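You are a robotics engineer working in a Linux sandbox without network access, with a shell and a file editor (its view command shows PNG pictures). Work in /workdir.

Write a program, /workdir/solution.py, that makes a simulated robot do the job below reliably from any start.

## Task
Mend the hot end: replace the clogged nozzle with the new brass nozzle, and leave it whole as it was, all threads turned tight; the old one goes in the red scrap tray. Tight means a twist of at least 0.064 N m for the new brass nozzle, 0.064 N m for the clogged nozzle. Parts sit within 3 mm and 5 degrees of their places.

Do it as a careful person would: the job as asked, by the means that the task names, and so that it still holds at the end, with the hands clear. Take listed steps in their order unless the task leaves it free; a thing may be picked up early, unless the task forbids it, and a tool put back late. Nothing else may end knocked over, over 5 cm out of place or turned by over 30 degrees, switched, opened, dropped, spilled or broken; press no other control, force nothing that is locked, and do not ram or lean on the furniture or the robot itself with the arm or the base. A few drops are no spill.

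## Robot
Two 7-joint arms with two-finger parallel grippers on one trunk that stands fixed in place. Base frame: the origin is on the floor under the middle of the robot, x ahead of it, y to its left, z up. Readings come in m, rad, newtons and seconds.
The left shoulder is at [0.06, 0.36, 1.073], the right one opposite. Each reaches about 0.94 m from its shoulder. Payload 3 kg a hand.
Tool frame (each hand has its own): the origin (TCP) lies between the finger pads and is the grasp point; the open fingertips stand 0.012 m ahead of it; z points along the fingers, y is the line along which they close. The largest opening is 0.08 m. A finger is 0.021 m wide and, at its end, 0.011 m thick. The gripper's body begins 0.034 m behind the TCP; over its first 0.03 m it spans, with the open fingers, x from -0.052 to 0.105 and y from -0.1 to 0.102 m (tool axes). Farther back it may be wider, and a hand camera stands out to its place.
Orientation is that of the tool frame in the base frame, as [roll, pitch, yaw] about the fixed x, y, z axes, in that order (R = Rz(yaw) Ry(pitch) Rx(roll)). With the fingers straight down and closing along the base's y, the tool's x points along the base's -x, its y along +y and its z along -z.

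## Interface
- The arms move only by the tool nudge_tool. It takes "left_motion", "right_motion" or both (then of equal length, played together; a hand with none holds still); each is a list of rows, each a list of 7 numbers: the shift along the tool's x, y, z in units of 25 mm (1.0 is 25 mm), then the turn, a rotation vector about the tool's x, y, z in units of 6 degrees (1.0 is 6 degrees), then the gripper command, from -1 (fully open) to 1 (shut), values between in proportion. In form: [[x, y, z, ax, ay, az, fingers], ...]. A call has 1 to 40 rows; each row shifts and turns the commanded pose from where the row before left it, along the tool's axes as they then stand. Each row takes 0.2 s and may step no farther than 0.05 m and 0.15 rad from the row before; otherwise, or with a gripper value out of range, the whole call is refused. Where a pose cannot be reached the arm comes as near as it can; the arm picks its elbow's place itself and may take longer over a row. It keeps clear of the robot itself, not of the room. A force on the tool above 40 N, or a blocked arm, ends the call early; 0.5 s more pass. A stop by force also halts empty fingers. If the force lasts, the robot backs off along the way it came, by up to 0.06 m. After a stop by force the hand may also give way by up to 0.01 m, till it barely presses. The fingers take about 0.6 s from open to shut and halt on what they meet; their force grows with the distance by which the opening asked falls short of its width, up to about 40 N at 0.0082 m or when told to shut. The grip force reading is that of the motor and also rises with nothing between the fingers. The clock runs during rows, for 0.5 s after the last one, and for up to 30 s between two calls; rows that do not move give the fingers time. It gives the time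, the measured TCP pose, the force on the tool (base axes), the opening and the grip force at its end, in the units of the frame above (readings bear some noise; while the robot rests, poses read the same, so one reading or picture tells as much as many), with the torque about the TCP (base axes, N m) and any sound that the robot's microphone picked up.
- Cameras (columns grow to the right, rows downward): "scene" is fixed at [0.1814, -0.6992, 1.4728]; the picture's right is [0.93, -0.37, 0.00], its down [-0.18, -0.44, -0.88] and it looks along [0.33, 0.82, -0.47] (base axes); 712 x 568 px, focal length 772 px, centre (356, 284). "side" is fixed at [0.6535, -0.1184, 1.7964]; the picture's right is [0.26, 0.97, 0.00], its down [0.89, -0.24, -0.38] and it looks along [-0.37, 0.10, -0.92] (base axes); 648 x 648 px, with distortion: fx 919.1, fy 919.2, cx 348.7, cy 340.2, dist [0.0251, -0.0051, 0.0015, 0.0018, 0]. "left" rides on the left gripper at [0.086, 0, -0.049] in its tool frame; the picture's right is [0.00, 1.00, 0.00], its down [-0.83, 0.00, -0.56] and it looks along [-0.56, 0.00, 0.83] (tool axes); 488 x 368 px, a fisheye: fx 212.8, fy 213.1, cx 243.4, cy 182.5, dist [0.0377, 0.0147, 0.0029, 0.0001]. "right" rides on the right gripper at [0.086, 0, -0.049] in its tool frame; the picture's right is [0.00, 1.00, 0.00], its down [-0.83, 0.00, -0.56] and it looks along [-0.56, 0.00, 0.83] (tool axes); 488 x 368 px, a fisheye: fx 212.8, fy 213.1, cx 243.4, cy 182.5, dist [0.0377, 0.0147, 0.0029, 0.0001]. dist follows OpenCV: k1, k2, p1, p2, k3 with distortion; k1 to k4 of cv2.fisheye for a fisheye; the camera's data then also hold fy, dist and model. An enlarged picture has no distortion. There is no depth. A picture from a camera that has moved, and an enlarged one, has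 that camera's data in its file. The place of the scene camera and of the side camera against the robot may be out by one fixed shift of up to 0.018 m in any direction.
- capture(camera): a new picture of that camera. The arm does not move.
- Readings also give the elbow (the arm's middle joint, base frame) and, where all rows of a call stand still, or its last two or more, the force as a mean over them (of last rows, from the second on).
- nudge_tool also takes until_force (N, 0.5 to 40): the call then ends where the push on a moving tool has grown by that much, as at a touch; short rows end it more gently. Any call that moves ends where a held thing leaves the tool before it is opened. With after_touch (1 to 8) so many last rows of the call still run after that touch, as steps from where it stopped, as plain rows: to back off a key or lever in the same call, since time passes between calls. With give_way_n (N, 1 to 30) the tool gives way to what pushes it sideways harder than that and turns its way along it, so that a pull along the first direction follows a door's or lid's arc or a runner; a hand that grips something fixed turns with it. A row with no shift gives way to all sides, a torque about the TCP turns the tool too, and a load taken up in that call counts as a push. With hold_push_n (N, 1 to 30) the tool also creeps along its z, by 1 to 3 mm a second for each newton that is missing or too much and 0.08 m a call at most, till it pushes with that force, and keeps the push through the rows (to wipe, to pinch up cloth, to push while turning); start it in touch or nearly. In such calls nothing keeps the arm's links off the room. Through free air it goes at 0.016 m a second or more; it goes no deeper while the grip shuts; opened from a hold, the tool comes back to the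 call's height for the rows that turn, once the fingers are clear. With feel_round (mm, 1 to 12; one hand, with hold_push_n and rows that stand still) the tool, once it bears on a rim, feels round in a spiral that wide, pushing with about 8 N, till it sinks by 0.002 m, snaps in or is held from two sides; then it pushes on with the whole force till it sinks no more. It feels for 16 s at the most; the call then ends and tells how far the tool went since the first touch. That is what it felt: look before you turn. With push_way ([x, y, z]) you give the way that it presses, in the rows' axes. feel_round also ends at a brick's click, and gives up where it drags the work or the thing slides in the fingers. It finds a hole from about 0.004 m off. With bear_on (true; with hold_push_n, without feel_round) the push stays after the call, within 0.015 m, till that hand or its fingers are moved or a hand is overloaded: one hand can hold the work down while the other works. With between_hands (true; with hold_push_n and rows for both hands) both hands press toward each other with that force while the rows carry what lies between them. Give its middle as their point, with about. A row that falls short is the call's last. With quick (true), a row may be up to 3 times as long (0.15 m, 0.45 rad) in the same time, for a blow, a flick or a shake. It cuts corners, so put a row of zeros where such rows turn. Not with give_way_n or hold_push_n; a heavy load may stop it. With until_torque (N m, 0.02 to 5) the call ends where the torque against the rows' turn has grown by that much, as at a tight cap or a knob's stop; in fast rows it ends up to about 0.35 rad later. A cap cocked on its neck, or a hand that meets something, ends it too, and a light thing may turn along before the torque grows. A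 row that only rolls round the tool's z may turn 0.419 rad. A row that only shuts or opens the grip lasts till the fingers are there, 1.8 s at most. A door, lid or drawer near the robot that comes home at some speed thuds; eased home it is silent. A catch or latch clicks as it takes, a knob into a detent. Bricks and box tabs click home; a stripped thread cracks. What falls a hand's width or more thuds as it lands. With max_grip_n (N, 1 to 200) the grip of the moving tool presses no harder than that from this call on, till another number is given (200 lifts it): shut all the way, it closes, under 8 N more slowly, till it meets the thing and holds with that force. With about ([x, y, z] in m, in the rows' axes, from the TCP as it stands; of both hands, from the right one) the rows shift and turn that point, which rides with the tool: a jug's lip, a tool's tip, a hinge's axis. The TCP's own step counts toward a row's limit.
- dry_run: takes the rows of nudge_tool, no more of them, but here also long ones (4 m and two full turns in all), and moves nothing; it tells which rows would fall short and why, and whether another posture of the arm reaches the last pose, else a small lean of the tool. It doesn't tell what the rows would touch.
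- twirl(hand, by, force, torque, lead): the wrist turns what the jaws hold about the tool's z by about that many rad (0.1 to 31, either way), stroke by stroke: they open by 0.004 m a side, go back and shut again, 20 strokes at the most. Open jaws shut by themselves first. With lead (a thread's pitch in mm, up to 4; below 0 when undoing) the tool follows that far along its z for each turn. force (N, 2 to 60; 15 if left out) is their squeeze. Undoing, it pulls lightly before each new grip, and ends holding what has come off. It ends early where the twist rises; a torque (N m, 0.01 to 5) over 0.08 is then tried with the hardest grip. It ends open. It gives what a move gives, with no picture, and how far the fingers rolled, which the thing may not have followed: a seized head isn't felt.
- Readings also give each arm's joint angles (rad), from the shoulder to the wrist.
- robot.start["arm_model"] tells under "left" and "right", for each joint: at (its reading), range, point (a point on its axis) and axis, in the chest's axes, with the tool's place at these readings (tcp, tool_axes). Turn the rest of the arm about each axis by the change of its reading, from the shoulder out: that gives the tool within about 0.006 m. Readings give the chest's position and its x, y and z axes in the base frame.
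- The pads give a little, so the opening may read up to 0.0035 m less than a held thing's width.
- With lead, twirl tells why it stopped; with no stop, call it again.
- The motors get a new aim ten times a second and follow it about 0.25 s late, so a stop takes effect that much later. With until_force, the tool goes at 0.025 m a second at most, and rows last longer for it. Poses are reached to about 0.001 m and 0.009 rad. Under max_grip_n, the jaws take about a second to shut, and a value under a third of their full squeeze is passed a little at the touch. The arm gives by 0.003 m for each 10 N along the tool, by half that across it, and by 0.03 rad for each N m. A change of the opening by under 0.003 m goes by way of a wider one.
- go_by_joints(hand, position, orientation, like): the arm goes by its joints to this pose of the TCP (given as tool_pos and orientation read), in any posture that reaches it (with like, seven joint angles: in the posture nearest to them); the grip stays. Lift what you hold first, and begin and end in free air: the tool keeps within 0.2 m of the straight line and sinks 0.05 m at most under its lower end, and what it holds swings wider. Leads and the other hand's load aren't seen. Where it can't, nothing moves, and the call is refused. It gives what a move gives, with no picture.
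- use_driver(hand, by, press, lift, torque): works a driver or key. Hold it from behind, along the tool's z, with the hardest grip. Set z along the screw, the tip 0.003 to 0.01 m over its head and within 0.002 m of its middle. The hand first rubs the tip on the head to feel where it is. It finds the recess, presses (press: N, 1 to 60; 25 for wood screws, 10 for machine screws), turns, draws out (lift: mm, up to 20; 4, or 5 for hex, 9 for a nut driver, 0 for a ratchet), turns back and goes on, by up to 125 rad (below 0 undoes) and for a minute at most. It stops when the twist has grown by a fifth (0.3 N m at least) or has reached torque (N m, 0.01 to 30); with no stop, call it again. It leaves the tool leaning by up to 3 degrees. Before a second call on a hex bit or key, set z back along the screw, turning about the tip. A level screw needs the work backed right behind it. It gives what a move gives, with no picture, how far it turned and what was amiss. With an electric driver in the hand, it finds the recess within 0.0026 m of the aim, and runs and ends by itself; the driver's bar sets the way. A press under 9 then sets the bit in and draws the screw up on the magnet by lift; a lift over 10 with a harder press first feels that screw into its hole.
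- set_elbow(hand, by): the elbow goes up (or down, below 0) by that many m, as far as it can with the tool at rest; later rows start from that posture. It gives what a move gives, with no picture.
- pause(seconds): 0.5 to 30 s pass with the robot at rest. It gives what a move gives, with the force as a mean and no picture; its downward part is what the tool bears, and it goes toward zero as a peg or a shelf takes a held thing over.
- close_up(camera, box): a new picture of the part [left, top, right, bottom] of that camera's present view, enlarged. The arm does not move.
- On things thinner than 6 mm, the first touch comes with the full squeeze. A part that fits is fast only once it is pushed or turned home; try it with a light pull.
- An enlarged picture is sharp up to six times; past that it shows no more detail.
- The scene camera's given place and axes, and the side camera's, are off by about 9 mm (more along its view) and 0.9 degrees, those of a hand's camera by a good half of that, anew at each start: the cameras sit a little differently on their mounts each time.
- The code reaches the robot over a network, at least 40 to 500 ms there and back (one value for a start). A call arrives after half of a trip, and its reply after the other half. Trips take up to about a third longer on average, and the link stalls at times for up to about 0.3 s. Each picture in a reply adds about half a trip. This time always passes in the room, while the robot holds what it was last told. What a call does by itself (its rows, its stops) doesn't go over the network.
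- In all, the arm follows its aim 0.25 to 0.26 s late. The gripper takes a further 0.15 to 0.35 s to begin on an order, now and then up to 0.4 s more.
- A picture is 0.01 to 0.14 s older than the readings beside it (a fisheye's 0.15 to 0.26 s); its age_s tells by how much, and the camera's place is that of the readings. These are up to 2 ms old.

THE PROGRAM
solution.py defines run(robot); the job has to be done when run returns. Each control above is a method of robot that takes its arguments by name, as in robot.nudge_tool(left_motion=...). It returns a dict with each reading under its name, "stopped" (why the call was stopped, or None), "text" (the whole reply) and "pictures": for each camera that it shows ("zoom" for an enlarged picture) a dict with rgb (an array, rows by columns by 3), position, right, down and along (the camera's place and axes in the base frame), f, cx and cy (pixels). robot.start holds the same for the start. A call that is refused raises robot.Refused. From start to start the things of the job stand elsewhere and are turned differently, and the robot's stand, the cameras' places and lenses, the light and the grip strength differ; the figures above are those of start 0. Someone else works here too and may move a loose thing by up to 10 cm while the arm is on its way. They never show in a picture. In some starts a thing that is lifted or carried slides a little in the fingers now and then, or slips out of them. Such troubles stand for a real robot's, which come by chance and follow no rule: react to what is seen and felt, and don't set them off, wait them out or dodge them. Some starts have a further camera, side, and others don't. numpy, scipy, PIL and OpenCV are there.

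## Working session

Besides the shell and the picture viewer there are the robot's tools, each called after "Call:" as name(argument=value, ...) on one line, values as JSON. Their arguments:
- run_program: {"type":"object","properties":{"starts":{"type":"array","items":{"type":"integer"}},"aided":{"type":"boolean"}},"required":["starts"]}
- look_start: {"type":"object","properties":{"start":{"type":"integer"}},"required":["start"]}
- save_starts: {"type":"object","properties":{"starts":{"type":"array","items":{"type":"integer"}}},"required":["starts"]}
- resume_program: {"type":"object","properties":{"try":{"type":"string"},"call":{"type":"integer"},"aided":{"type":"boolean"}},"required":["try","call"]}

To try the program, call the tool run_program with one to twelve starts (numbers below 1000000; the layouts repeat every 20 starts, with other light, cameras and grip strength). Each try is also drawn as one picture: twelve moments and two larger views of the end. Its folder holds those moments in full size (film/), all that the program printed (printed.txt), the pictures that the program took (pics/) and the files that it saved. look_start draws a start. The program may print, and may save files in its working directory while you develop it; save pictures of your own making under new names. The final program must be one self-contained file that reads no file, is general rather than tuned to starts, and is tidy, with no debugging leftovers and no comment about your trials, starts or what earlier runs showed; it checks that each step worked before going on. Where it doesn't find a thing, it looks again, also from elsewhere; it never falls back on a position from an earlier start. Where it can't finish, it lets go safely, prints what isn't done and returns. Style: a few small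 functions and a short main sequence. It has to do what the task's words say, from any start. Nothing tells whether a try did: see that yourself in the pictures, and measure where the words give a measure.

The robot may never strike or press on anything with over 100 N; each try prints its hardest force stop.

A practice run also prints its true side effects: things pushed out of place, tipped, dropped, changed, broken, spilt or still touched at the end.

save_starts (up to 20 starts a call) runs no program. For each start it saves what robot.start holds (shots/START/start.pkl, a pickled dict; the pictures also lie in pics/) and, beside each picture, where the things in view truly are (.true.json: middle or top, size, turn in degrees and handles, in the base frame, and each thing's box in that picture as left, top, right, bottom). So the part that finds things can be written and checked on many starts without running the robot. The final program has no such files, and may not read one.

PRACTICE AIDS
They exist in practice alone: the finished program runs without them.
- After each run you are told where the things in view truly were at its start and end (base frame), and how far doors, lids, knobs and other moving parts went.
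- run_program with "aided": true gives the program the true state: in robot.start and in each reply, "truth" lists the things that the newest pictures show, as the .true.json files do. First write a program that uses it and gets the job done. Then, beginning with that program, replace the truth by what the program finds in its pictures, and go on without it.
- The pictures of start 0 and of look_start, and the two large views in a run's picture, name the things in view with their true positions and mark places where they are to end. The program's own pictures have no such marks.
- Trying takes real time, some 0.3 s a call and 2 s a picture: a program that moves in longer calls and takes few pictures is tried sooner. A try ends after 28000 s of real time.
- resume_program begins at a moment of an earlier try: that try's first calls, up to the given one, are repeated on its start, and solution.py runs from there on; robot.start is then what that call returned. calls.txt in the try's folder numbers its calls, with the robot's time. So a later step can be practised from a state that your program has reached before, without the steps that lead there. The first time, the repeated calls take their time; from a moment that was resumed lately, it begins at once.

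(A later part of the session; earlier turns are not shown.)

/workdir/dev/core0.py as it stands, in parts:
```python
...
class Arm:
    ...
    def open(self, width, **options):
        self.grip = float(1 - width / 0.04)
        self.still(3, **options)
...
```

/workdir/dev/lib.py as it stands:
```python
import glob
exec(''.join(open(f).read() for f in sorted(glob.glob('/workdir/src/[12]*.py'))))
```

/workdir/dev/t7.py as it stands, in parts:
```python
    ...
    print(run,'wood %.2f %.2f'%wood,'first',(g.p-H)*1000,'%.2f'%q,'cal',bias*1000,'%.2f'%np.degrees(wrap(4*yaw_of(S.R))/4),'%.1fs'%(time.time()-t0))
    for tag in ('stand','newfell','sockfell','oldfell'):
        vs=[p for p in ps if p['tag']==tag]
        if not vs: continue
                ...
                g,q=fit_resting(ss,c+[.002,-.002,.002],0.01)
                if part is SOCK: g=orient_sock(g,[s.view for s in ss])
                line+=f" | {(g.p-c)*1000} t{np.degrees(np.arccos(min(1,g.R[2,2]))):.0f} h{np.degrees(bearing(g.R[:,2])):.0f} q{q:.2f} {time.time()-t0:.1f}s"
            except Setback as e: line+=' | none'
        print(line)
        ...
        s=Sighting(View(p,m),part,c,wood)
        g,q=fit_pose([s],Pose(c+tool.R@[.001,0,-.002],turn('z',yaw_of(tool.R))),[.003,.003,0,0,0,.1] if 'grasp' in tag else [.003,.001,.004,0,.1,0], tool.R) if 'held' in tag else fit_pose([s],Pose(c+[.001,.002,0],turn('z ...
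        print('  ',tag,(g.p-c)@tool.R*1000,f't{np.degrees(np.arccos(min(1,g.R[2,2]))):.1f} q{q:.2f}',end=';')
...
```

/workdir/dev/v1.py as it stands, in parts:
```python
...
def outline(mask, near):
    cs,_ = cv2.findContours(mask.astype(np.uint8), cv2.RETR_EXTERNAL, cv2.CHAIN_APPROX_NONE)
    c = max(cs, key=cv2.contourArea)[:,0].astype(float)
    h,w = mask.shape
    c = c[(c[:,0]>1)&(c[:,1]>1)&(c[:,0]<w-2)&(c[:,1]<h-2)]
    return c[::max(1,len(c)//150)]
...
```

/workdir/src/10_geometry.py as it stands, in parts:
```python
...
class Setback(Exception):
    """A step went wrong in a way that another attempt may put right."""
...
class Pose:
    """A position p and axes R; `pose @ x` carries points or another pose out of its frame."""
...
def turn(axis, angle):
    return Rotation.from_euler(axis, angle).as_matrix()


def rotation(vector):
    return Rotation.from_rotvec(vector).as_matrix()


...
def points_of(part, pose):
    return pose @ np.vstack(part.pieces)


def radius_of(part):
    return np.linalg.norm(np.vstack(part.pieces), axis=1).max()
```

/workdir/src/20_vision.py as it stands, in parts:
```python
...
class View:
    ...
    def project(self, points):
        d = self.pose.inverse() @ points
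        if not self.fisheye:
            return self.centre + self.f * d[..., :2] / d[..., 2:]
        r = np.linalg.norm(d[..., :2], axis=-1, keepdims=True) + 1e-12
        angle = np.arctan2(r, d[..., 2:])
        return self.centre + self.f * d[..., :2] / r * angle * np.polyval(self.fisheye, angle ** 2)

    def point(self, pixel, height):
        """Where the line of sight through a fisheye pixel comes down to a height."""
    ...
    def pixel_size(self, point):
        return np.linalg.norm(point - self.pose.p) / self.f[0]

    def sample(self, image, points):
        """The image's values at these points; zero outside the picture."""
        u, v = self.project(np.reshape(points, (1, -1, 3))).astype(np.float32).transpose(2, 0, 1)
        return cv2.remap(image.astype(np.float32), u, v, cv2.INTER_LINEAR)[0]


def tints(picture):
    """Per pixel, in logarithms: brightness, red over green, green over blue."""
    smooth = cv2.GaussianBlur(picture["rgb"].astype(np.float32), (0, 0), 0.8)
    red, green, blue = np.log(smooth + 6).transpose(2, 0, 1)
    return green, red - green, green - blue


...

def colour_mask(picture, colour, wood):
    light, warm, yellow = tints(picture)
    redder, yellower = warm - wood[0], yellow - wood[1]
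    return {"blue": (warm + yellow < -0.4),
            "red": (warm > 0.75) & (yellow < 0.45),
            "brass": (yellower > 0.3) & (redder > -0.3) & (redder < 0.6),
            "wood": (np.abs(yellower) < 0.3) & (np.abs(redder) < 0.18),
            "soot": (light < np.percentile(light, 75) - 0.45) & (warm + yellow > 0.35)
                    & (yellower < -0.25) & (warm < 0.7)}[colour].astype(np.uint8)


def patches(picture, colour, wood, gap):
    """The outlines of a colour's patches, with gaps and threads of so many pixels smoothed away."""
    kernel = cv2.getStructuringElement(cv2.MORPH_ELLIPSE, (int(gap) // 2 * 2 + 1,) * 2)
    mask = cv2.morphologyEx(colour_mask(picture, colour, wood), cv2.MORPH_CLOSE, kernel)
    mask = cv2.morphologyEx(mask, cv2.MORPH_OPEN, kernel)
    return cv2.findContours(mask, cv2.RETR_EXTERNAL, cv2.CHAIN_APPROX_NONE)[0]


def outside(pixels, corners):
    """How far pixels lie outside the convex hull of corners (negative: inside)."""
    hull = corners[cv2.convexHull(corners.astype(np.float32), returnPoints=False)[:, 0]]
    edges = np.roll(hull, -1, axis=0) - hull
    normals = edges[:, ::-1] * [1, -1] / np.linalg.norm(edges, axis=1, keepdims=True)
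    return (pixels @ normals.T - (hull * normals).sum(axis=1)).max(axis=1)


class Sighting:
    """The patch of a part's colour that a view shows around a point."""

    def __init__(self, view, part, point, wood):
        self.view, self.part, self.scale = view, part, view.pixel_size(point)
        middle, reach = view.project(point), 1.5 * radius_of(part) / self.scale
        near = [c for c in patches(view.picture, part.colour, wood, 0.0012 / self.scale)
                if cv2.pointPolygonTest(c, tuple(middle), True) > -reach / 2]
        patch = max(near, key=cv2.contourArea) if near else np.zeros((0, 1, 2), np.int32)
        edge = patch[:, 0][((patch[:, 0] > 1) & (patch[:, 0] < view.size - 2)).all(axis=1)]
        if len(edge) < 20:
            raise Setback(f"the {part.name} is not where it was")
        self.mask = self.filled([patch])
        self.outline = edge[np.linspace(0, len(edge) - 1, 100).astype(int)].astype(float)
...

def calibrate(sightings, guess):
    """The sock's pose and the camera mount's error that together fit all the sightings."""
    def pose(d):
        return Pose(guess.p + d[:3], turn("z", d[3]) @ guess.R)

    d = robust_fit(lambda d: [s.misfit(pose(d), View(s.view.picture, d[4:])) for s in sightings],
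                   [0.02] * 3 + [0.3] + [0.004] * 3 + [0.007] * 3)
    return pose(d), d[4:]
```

View /workdir/m.png

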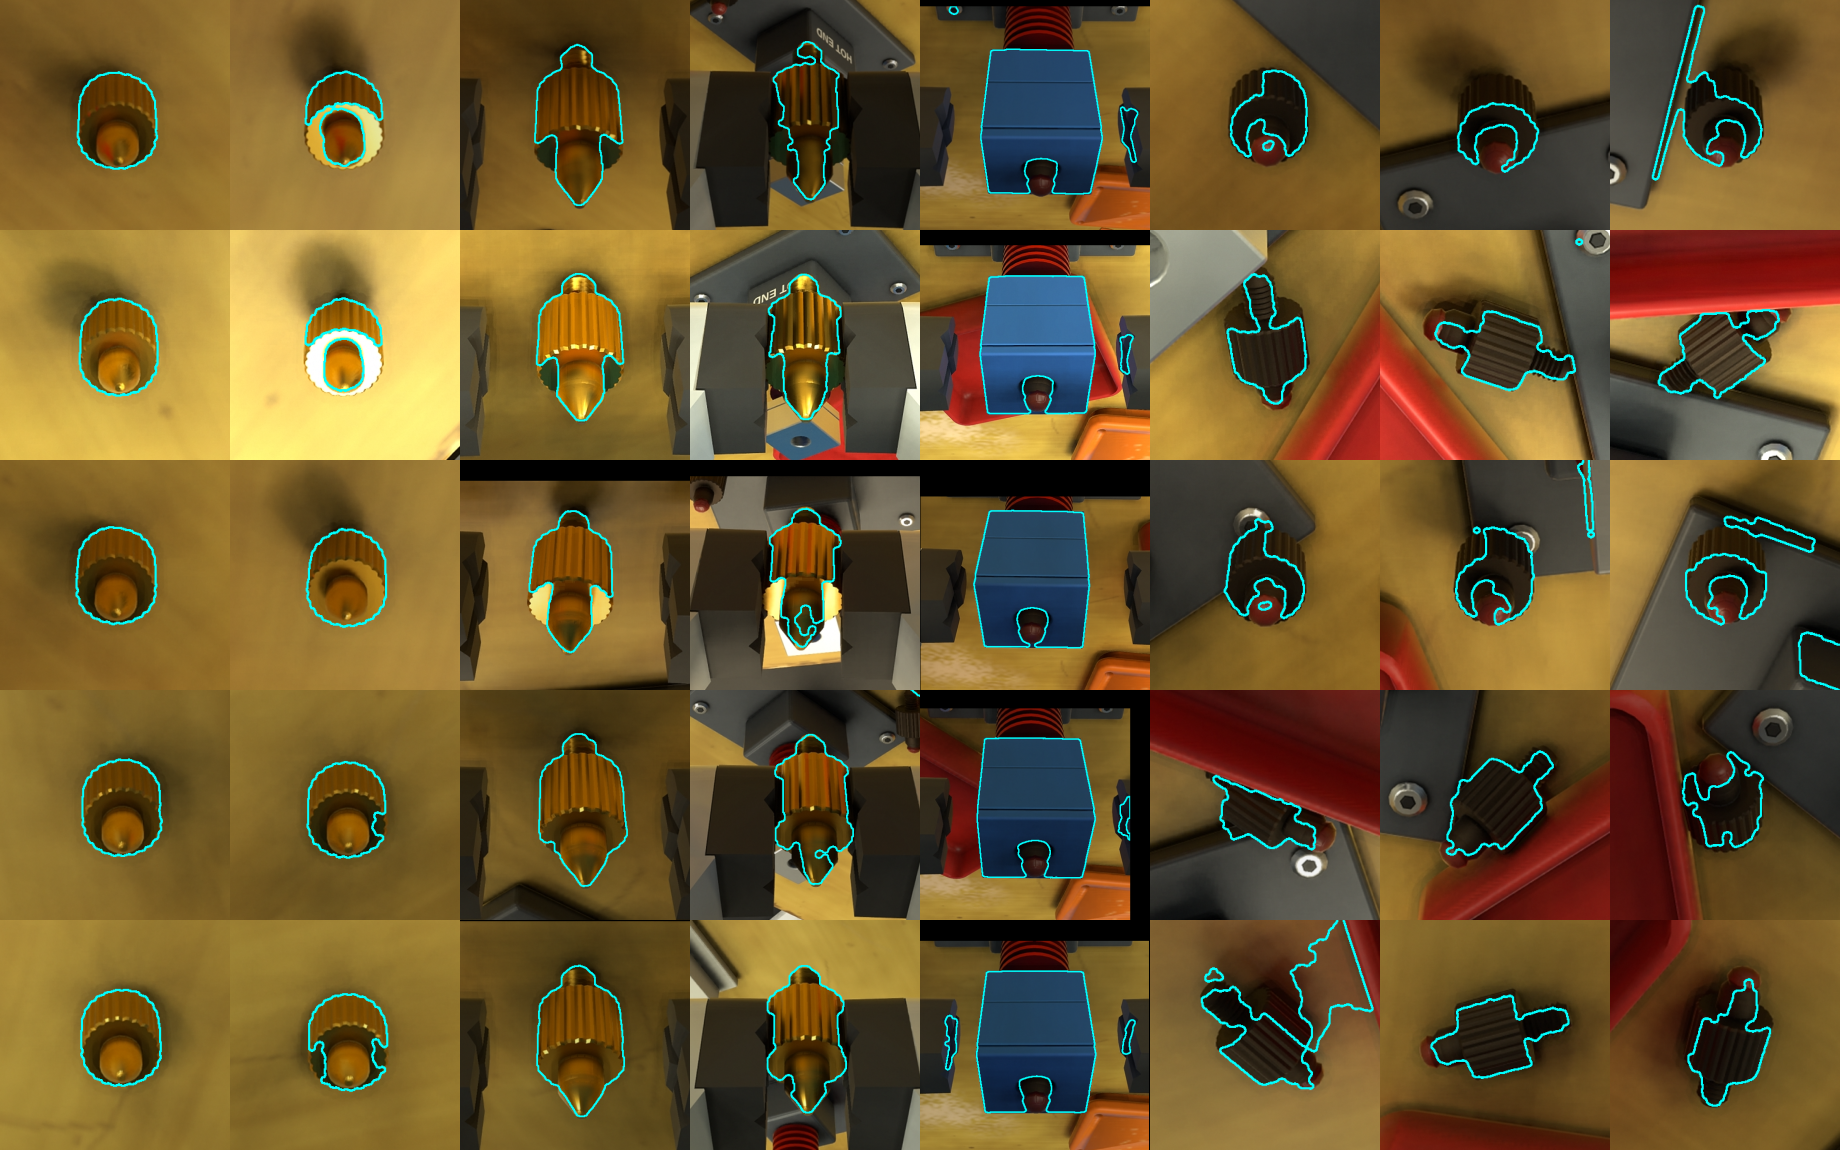

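```bash
cd /workdir; python3 - <<'E'
s=open('src/20_vision.py').read()
a=s.index('def colour_mask'); b=s.index('def calibrate')
new='''def colour_mask(picture, colour, wood):
    light, warm, yellow = tints(picture)
    redder, yellower = warm - wood[0], yellow - wood[1]
    return {"blue": warm + yellow < -0.4,
            "red": (warm > 0.75) & (yellow < 0.45),
            "brass": (yellower > 0.3) & (np.abs(redder) < 0.6),
            "wood": (np.abs(yellower) < 0.3) & (np.abs(redder) < 0.18),
            "soot": (light < np.percentile(light, 90) - 1.05) & (warm + yellow > 0.25) & (warm < 0.85),
            }[colour].astype(np.uint8)


def patches(picture, colour, wood, grain):
    """The outlines of a colour's patches, less gaps and threads finer than grain pixels."""
    kernel = cv2.getStructuringElement(cv2.MORPH_ELLIPSE, (int(grain) // 2 * 2 + 1,) * 2)
    mask = cv2.morphologyEx(colour_mask(picture, colour, wood), cv2.MORPH_CLOSE, kernel)
    mask = cv2.morphologyEx(mask, cv2.MORPH_OPEN, kernel)
    return [c[:, 0] for c in cv2.findContours(mask, cv2.RETR_EXTERNAL, cv2.CHAIN_APPROX_NONE)[0]]


def hull_of(pixels):
    return pixels[cv2.convexHull(pixels.astype(np.float32), returnPoints=False)[:, 0]]


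def outside(pixels, corners):
    """How far pixels lie outside the convex hull of corners (negative: inside)."""
    hull = hull_of(corners)
    edges = np.roll(hull, -1, axis=0) - hull
    normals = edges[:, ::-1] * [1, -1] / np.linalg.norm(edges, axis=1, keepdims=True)
    return (pixels @ normals.T - (hull * normals).sum(axis=1)).max(axis=1)


class Sighting:
    """The outline of a part's colour that a view shows around a point."""

    def __init__(self, view, part, point, wood):
        self.view, self.part, self.scale = view, part, view.pixel_size(point)
        radius = radius_of(part) / self.scale
        near = [c for c in patches(view.picture, part.colour, wood, 0.0015 / self.scale)
                if np.linalg.norm(c.mean(axis=0) - view.project(point)) < 1.5 * radius
                and cv2.contourArea(c) > 0.08 * radius ** 2]
        if not near:
            raise Setback(f"the {part.name} is not where it was")
        middle = max(near, key=cv2.contourArea).mean(axis=0)
        edge = np.vstack([c for c in near if np.linalg.norm(c.mean(axis=0) - middle) < 0.7 * radius])
        self.hull = hull_of(edge).astype(np.float32)
        edge = edge[outside(edge, self.hull) * self.scale > -0.0012]  # highlights cut notches
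        self.outline = edge[np.linspace(0, len(edge) - 1, 100).astype(int)]

    def misfit(self, pose, view=None):
        """The outline's distances from the part's silhouette, in units of 0.6 mm."""
        corners = [(view or self.view).project(pose @ piece) for piece in self.part.pieces]
        return np.min([outside(self.outline, c) for c in corners], axis=0) * self.scale / 0.0006

    def match(self, pose):
        """From 0 to 1: how well the part in this pose covers the patch and follows its outline."""
        drawn = hull_of(self.view.project(points_of(self.part, pose))).astype(np.float32)
        shared = cv2.intersectConvexConvex(drawn, self.hull)[0]
        cover = shared / (cv2.contourArea(drawn) + cv2.contourArea(self.hull) - shared)
        tolerance = max(1, 2 * self.scale / 0.0006)
        return cover * np.mean(1 / (1 + (self.misfit(pose) / tolerance) ** 2))


def robust_fit(misfits, slack):
    """The changes that make the misfits least; slack tells how large each may well be."""
    spread = np.diag(slack)[:, np.array(slack) > 0]

    def residuals(x, bound):
        r = np.concatenate(misfits(spread @ x))
        return np.concatenate([r / np.sqrt(1 + np.abs(r) / bound + (r / bound / 3) ** 2), x])

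    x = np.zeros(spread.shape[1])
    for bound in (5, 0.5):
        x = least_squares(residuals, x, args=(bound,), ftol=1e-3, max_nfev=20).x
    return spread @ x


def fit_pose(sightings, guess, slack, axes=np.eye(3)):
    """The pose that fits the sightings, and its mean match with them.

    slack holds three shifts along the axes and three turns about them.
    """
    def pose(d):
        return Pose(guess.p + axes @ d[:3], rotation(axes @ d[3:]) @ guess.R)

    found = pose(robust_fit(lambda d: [s.misfit(pose(d)) for s in sightings], slack))
    return found, np.mean([s.match(found) for s in sightings])


def fit_resting(sightings, point, rise):
    """The best fit of a part that rests near point, in any attitude; rise is the height's slack."""
    part, shift = sightings[0].part, [0.02, 0.02, rise]
    if part.pieces is not NOZZLE_SHAPE:
        fits = [fit_pose(sightings, Pose(point, turn("z", a)), shift + [0.01, 0.01, 1])
                for a in np.arange(0, 2 * np.pi / part.spins, np.pi / 4)]
        return max(fits, key=lambda fit: fit[1])
    standing = fit_pose(sightings, Pose(point), shift + [0, 0, 0])
    if standing[1] > 0.85:
        return standing
    lying = [fit_pose(sightings, Pose(point, turn("z", a) @ turn("y", tilt)), shift + [0.3] * 3)
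             for a in np.arange(6) * np.pi / 3 for tilt in (1.2, 1.9)]
    best = max(lying, key=lambda fit: fit[1])
    DBG.append((standing, lying))
    return best if best[1] > standing[1] + 0.08 else standing


def orient_sock(pose, view):
    """Turn a fitted box so that z points out of the sock's top, by what its upper face shows:
    the top's small hole, the wide opening, or a side with the dark seam next to the top."""
    across = np.linspace(-0.0122, 0.0122, 123)
    x, y = np.meshgrid(across, across)
    face = pose @ np.stack([x, y, np.full_like(x, 0.0122)], axis=-1)
    shade = np.log(view.sample(view.picture["rgb"][..., 2], face) + 6).reshape(x.shape)
    border = np.maximum(np.abs(x), np.abs(y))
    hole, inner = np.median(shade[np.hypot(x, y) < 0.003]), shade[(border > 0.006) & (border < 0.0085)]
    if inner.std() > 0.12:
        return Pose(pose.p, pose.R @ turn("x", np.pi))
    if inner.mean() - hole > 0.3:
        return pose
    profiles = [np.rot90(shade, k)[20:-20].mean(axis=0)[-22:] for k in range(4)]
    seams = [(np.minimum(p[:-6], p[6:]) - p[3:-3]).max() for p in profiles]
    DBG.append(seams)
    return Pose(pose.p, pose.R @ turn("z", np.argmax(seams) * np.pi / 2) @ turn("y", np.pi / 2))


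'''
open('src/20_vision.py','w').write(s[:a]+new+s[b:])
E
cd dev; echo "DBG=[]" >> lib.py; python3 - <<'E'
s=open('t7.py').read()
s=s.replace("g=orient_sock(g,[s.view for s in ss])","DBG.clear(); g=orient_sock(g,ss[0].view); line+=str(np.round(np.array(DBG)*10,1))")
s=s.replace("""[.003,.003,0,0,0,.1] if 'grasp' in tag else [.003,.001,.004,0,.1,0]""","""[.0002,.0002,.001,0,.01,0]""").replace("c+tool.R@[.001,0,-.002]","c+tool.R@[.0,0,-.002]")
s=s.replace("{time.time()-t0:.1f}s\"\n            except","\"\n                if part is not SOCK and DBG: st,ly=DBG[-1]; line+=f'(st{st[1]:.2f} fl{max([f[1] for f in ly if f[0].R[:,2]@g.R[:,2]<0.3]):.2f})'; DBG.clear()\n            except")
s=s.replace("for tag in ('stand','newfell','sockfell','oldfell'):","for tag in ('stand','newfell','sockfell','oldfell'):\n        DBG.clear()")
open('t7.py','w').write(s)
E
OMP_NUM_THREADS=1 python3 t7.py
```

```text
018_start0 wood 0.24 0.84 first [-1.9  2.8  4.4] 0.93 cal [ 0.5  0.5 -0.1] -0.13 0.7s
  stand tilt 0 yaw -115.0: | [ 0.1 -0.2 -0.3] t0 h0 q0.89  | [-0.2  0.1 -0.2] t0 h0 q0.67 (st0.67 fl0.40) | [ 0.1  0.2 -0. ] t0 h0 q0.76 (st0.76 fl0.56)
  newfell tilt 0 yaw -114.0: | [ 0.3  0.4 -0.3] t0 h0 q0.89  | [ 0.2  0.4 -0.2] t0 h0 q0.78 (st0.78 fl0.51) | [ 0.1  0.3 -0.3] t0 h0 q0.77 (st0.77 fl0.56)
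  sockfell tilt 90 yaw 53.0:[[0.  0.  5.4 0. ]] | [0.7 0.6 0.2] t90 h-156 q0.67 [[-0.   0.   6.5  0. ]] | [0.7 0.7 0. ] t90 h-156 q0.64 [[0.  0.  5.1 0. ]] | [-0.8  0.  -0.4] t90 h-156 q0.65 [[-0.1  0.   2.3  0. ]] | [-0.7 -0.1 -0.2] t90 h-156 q0.65 
  oldfell tilt 0 yaw 76.0: | [ 0.  -0.2 -0.4] t0 h0 q0.46 (st0.46 fl0.44) | [ 0.3  0.1 -0.7] t0 h0 q0.27 (st0.27 fl0.29) | [-0.  -0.1 -0.6] t0 h0 q0.63 (st0.63 fl0.52)
   sockgrasp [-1.   0.6  0. ] t0.0 q0.74;   newgrasp [-0.5  0.5 -0. ] t0.0 q0.85;   sockheld [ 0.2 -0.1  0.2] t0.0 q0.85;   newheld [0.  0.1 0.1] t0.1 q0.26;   oldheld [ 0.1  0.1 -0.8] t0.1 q0.08;
018_start9 wood 0.19 0.80 first [ 5.  -1.1 -7.6] 0.95 cal [-0.1  0.3 -0.7] 0.08 0.3s
  stand tilt 0 yaw 73.0: | [ 0.6  0.6 -0.8] t0 h0 q0.90  | [-0.   0.7 -0.9] t0 h0 q0.70 (st0.70 fl0.46) | [ 0.5  0.4 -0.5] t0 h0 q0.90 
  newfell tilt 0 yaw 73.0: | [ 0.1 -0.2 -0.7] t0 h0 q0.92  | [-0.1 -0.4  0.1] t0 h0 q0.67 (st0.67 fl0.57) | [ 0.1 -0.4 -0.4] t0 h0 q0.90 
  sockfell tilt 180 yaw 13.0:[] | [0.3 0.7 0.6] t180 h64 q0.87 [] | [0.  0.6 0.6] t180 h176 q0.79 [] | [0.3 0.3 0.9] t180 h-65 q0.84 [] | [0.4 0.4 0.5] t180 h-61 q0.92 
  oldfell tilt 90 yaw -125.0: | [-0.2  0.3 -0.2] t87 h145 q0.52 (st0.24 fl0.51) | [-1.1 -2.6  4.4] t112 h-26 q0.22 (st0.08 fl0.17) | [-0.8  1.   1.6] t88 h144 q0.44 (st0.22 fl0.39)
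   sockgrasp [0.  0.2 0. ] t0.0 q0.97;   newgrasp [-0.2  0.6  0. ] t0.0 q0.82;   sockheld [-0.   0.  -0.5] t0.2 q0.91;   newheld [-0.  -0.1 -0.3] t0.2 q0.40;   oldheld [ 0.1 -0.  -1.2] t0.2 q0.10;
018_start13 wood 0.27 0.88 first [ -4.4  -0.7 -11.9] 0.62 cal [ 0.3  0.2 -0.4] -0.03 0.5s
  stand tilt 0 yaw -151.0: | [-0.5  0.1 -0.6] t0 h0 q0.90  | [-0.6 -0.2  0. ] t0 h0 q0.89  | [-0.9  0.1 -1.1] t0 h0 q0.71 (st0.71 fl0.56)
  newfell tilt 90 yaw 141.0: | [ 0.4 -0.7 -0.7] t88 h52 q0.79 (st0.15 fl0.64) | [ 0.3 -0.5 -0.3] t91 h51 q0.85 (st0.29 fl0.69) | [ 0.  -0.6 -0.1] t88 h50 q0.82 (st0.28 fl0.62)
  sockfell tilt 90 yaw 83.0:[[-0.   0.   7.6 -0. ]] | [ 0.4 -0.2  1. ] t91 h174 q0.59 [[0. 0. 8. 0.]] | [ 0.3  0.5 -0.4] t90 h174 q0.52 [[0.  4.2 0.  1.1]] | [ 0.7 -0.4  1.1] t90 h174 q0.53 [[-0.1 -0.   3.6  0. ]] | [-0.4 -0.8 -0.4] t90 h174 q0.62 
  oldfell tilt 0 yaw 75.0: | [-0.  -0.3 -1. ] t0 h0 q0.55 (st0.55 fl0.35) | [ 0.6  3.3 -7.4] t0 h0 q0.16 (st0.16 fl0.13) | [ 2.6 -2.5 -7.5] t0 h0 q0.35 (st0.35 fl0.40)
   sockgrasp [-0.7 -0.4 -0. ] t0.0 q0.90;   newgrasp [-1.  -0.5 -0. ] t0.0 q0.79;   sockheld [-0.1  0.1 -0.4] t0.1 q0.93;   newheld [-0.   0.   0.1] t0.2 q0.33;   oldheld [ 0.1 -0.3 -1.2] t0.1 q0.24;
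018_start16 wood 0.23 0.83 first [1.  1.6 2.7] 0.94 cal [-0.4 -0.4  0.1] -0.10 0.3s
  stand tilt 0 yaw -37.0: | [ 0.5 -0.3 -0.5] t0 h0 q0.86  | [ 0.1 -0.1 -0.4] t0 h0 q0.88  | [-0.  -0.3 -0.8] t0 h0 q0.69 (st0.69 fl0.56)
  newfell tilt 90 yaw -107.0: | [ 0.7 -0.7 -0.7] t89 h163 q0.89 (st0.32 fl0.64) | [ 0.6 -0.1 -1.2] t87 h165 q0.78 (st0.17 fl0.65) | [ 0.2 -0.6 -0.5] t92 h164 q0.80 (st0.25 fl0.66)
  sockfell tilt 90 yaw 0.0:[[-0.1  6.4 -0.   0.8]] | [-0.1 -0.5  0.9] t90 h91 q0.71 [[-0.   5.5 -0.   1.3]] | [-0.2 -0.5  1. ] t90 h91 q0.59 [[2.4 0.  0.  0. ]] | [-0.9  0.1 -0.3] t90 h91 q0.56 [[-0.   6.3  0.   0. ]] | [ 0.  -0.7  1.1] t91 h91 q0.62 
   sockgrasp [ 0.  -0.1 -0. ] t0.0 q0.96;   newgrasp [-0.4  0.2 -0. ] t0.0 q0.85;   sockheld [ 0.1 -0.1  0.1] t0.2 q0.91;   newheld [-0.  -0.4  0.2] t0.1 q0.53;   oldheld [ 0.   0.1 -0.9] t0.1 q0.07;
018_start18 wood 0.22 0.81 first [-2.7  5.7 -2.2] 0.92 cal [ 0.5 -0.7 -0.4] 0.12 0.4s
  stand tilt 0 yaw 4.0: | [ 0.2 -0.1 -1.1] t0 h0 q0.73 (st0.73 fl0.33) | [ 0.5  0.2 -0.5] t0 h0 q0.89  | [ 0.1  0.1 -0.3] t0 h0 q0.85 (st0.85 fl0.58)
  newfell tilt 0 yaw 4.0: | [ 0.2 -0.7 -0.7] t0 h0 q0.72 (st0.72 fl0.36) | [ 0.3 -0.6 -1.1] t0 h0 q0.92  | [ 0.2 -0.1 -0.6] t0 h0 q0.94 
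  sockfell tilt 0 yaw -155.0:[] | [-0.1  0.2  0.2] t0 h114 q0.92 [] | [ 0.1  0.3 -0. ] t0 h163 q0.97 [] | [-0.3  0.5  0.2] t0 h-65 q0.88 [] | [-0.5  0.5 -0.2] t0 h-19 q0.96 
  oldfell tilt 58 yaw -81.0: | [-1.7  4.6  6.4] t0 h0 q0.08 (st0.08 fl0.15) | [ 0.5  0.4 -1. ] t58 h-139 q0.41 (st0.32 fl0.38) | [-0.3 -0.1 -1.1] t0 h0 q0.30 (st0.30 fl0.31)
   sockgrasp [-0.1 -0.  -0. ] t0.0 q0.96;   newgrasp [ 0.3  0.2 -0. ] t0.0 q0.87;   sockheld [ 0.   0.2 -0.6] t0.2 q0.92;   newheld [-0.   0.1  0. ] t0.1 q0.53;   oldheld [ 0.   0.  -1.2] t0.1 q0.05;
018_start5 wood 0.20 0.80 first [ 0.   2.  -1.9] 0.93 cal [ 0.6  0.1 -0.1] -0.06 0.4s
  stand tilt 0 yaw -108.0: | [ 0.2 -0.1 -0.3] t0 h0 q0.81 (st0.81 fl0.57) | [ 0.4  0.  -0.1] t0 h0 q0.87  | [ 0.1 -0.   0.2] t0 h0 q0.91 
  newfell tilt 128 yaw -2.0: | [0.8 0.2 0.4] t131 h-138 q0.81 (st0.48 fl0.71) | [0.5 0.2 0.1] t129 h-137 q0.85 (st0.22 fl0.73) | [0.4 0.3 0. ] t126 h-136 q0.85 (st0.31 fl0.68)
  sockfell tilt 0 yaw 162.0:[] | [-0.6  0.1  0.1] t0 h-177 q0.97 [] | [-0.7  0.3  0.2] t0 h40 q0.97 [] | [-0.5  0.5  0.2] t0 h-64 q0.93 [] | [-0.4  0.2  0.5] t1 h-138 q0.93 
  oldfell tilt 90 yaw -64.0: | [-0.4  0.  -0.2] t92 h-154 q0.58 (st0.14 fl0.54) | [-0.   0.3 -0. ] t91 h-153 q0.57 (st0.19 fl0.56) | [0.1 0.1 0.2] t85 h-150 q0.42 (st0.20 fl0.37)
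   sockgrasp [-0.9 -0.2 -0. ] t0.0 q0.82;   newgrasp [-0.1  0.2  0. ] t0.0 q0.89;   sockheld [ 0.1 -0.2 -0. ] t0.2 q0.88;   newheld [-0.  -0.2  0.2] t0.2 q0.55;   oldheld [ 0.1  0.  -0.8] t0.1 q0.08;
```

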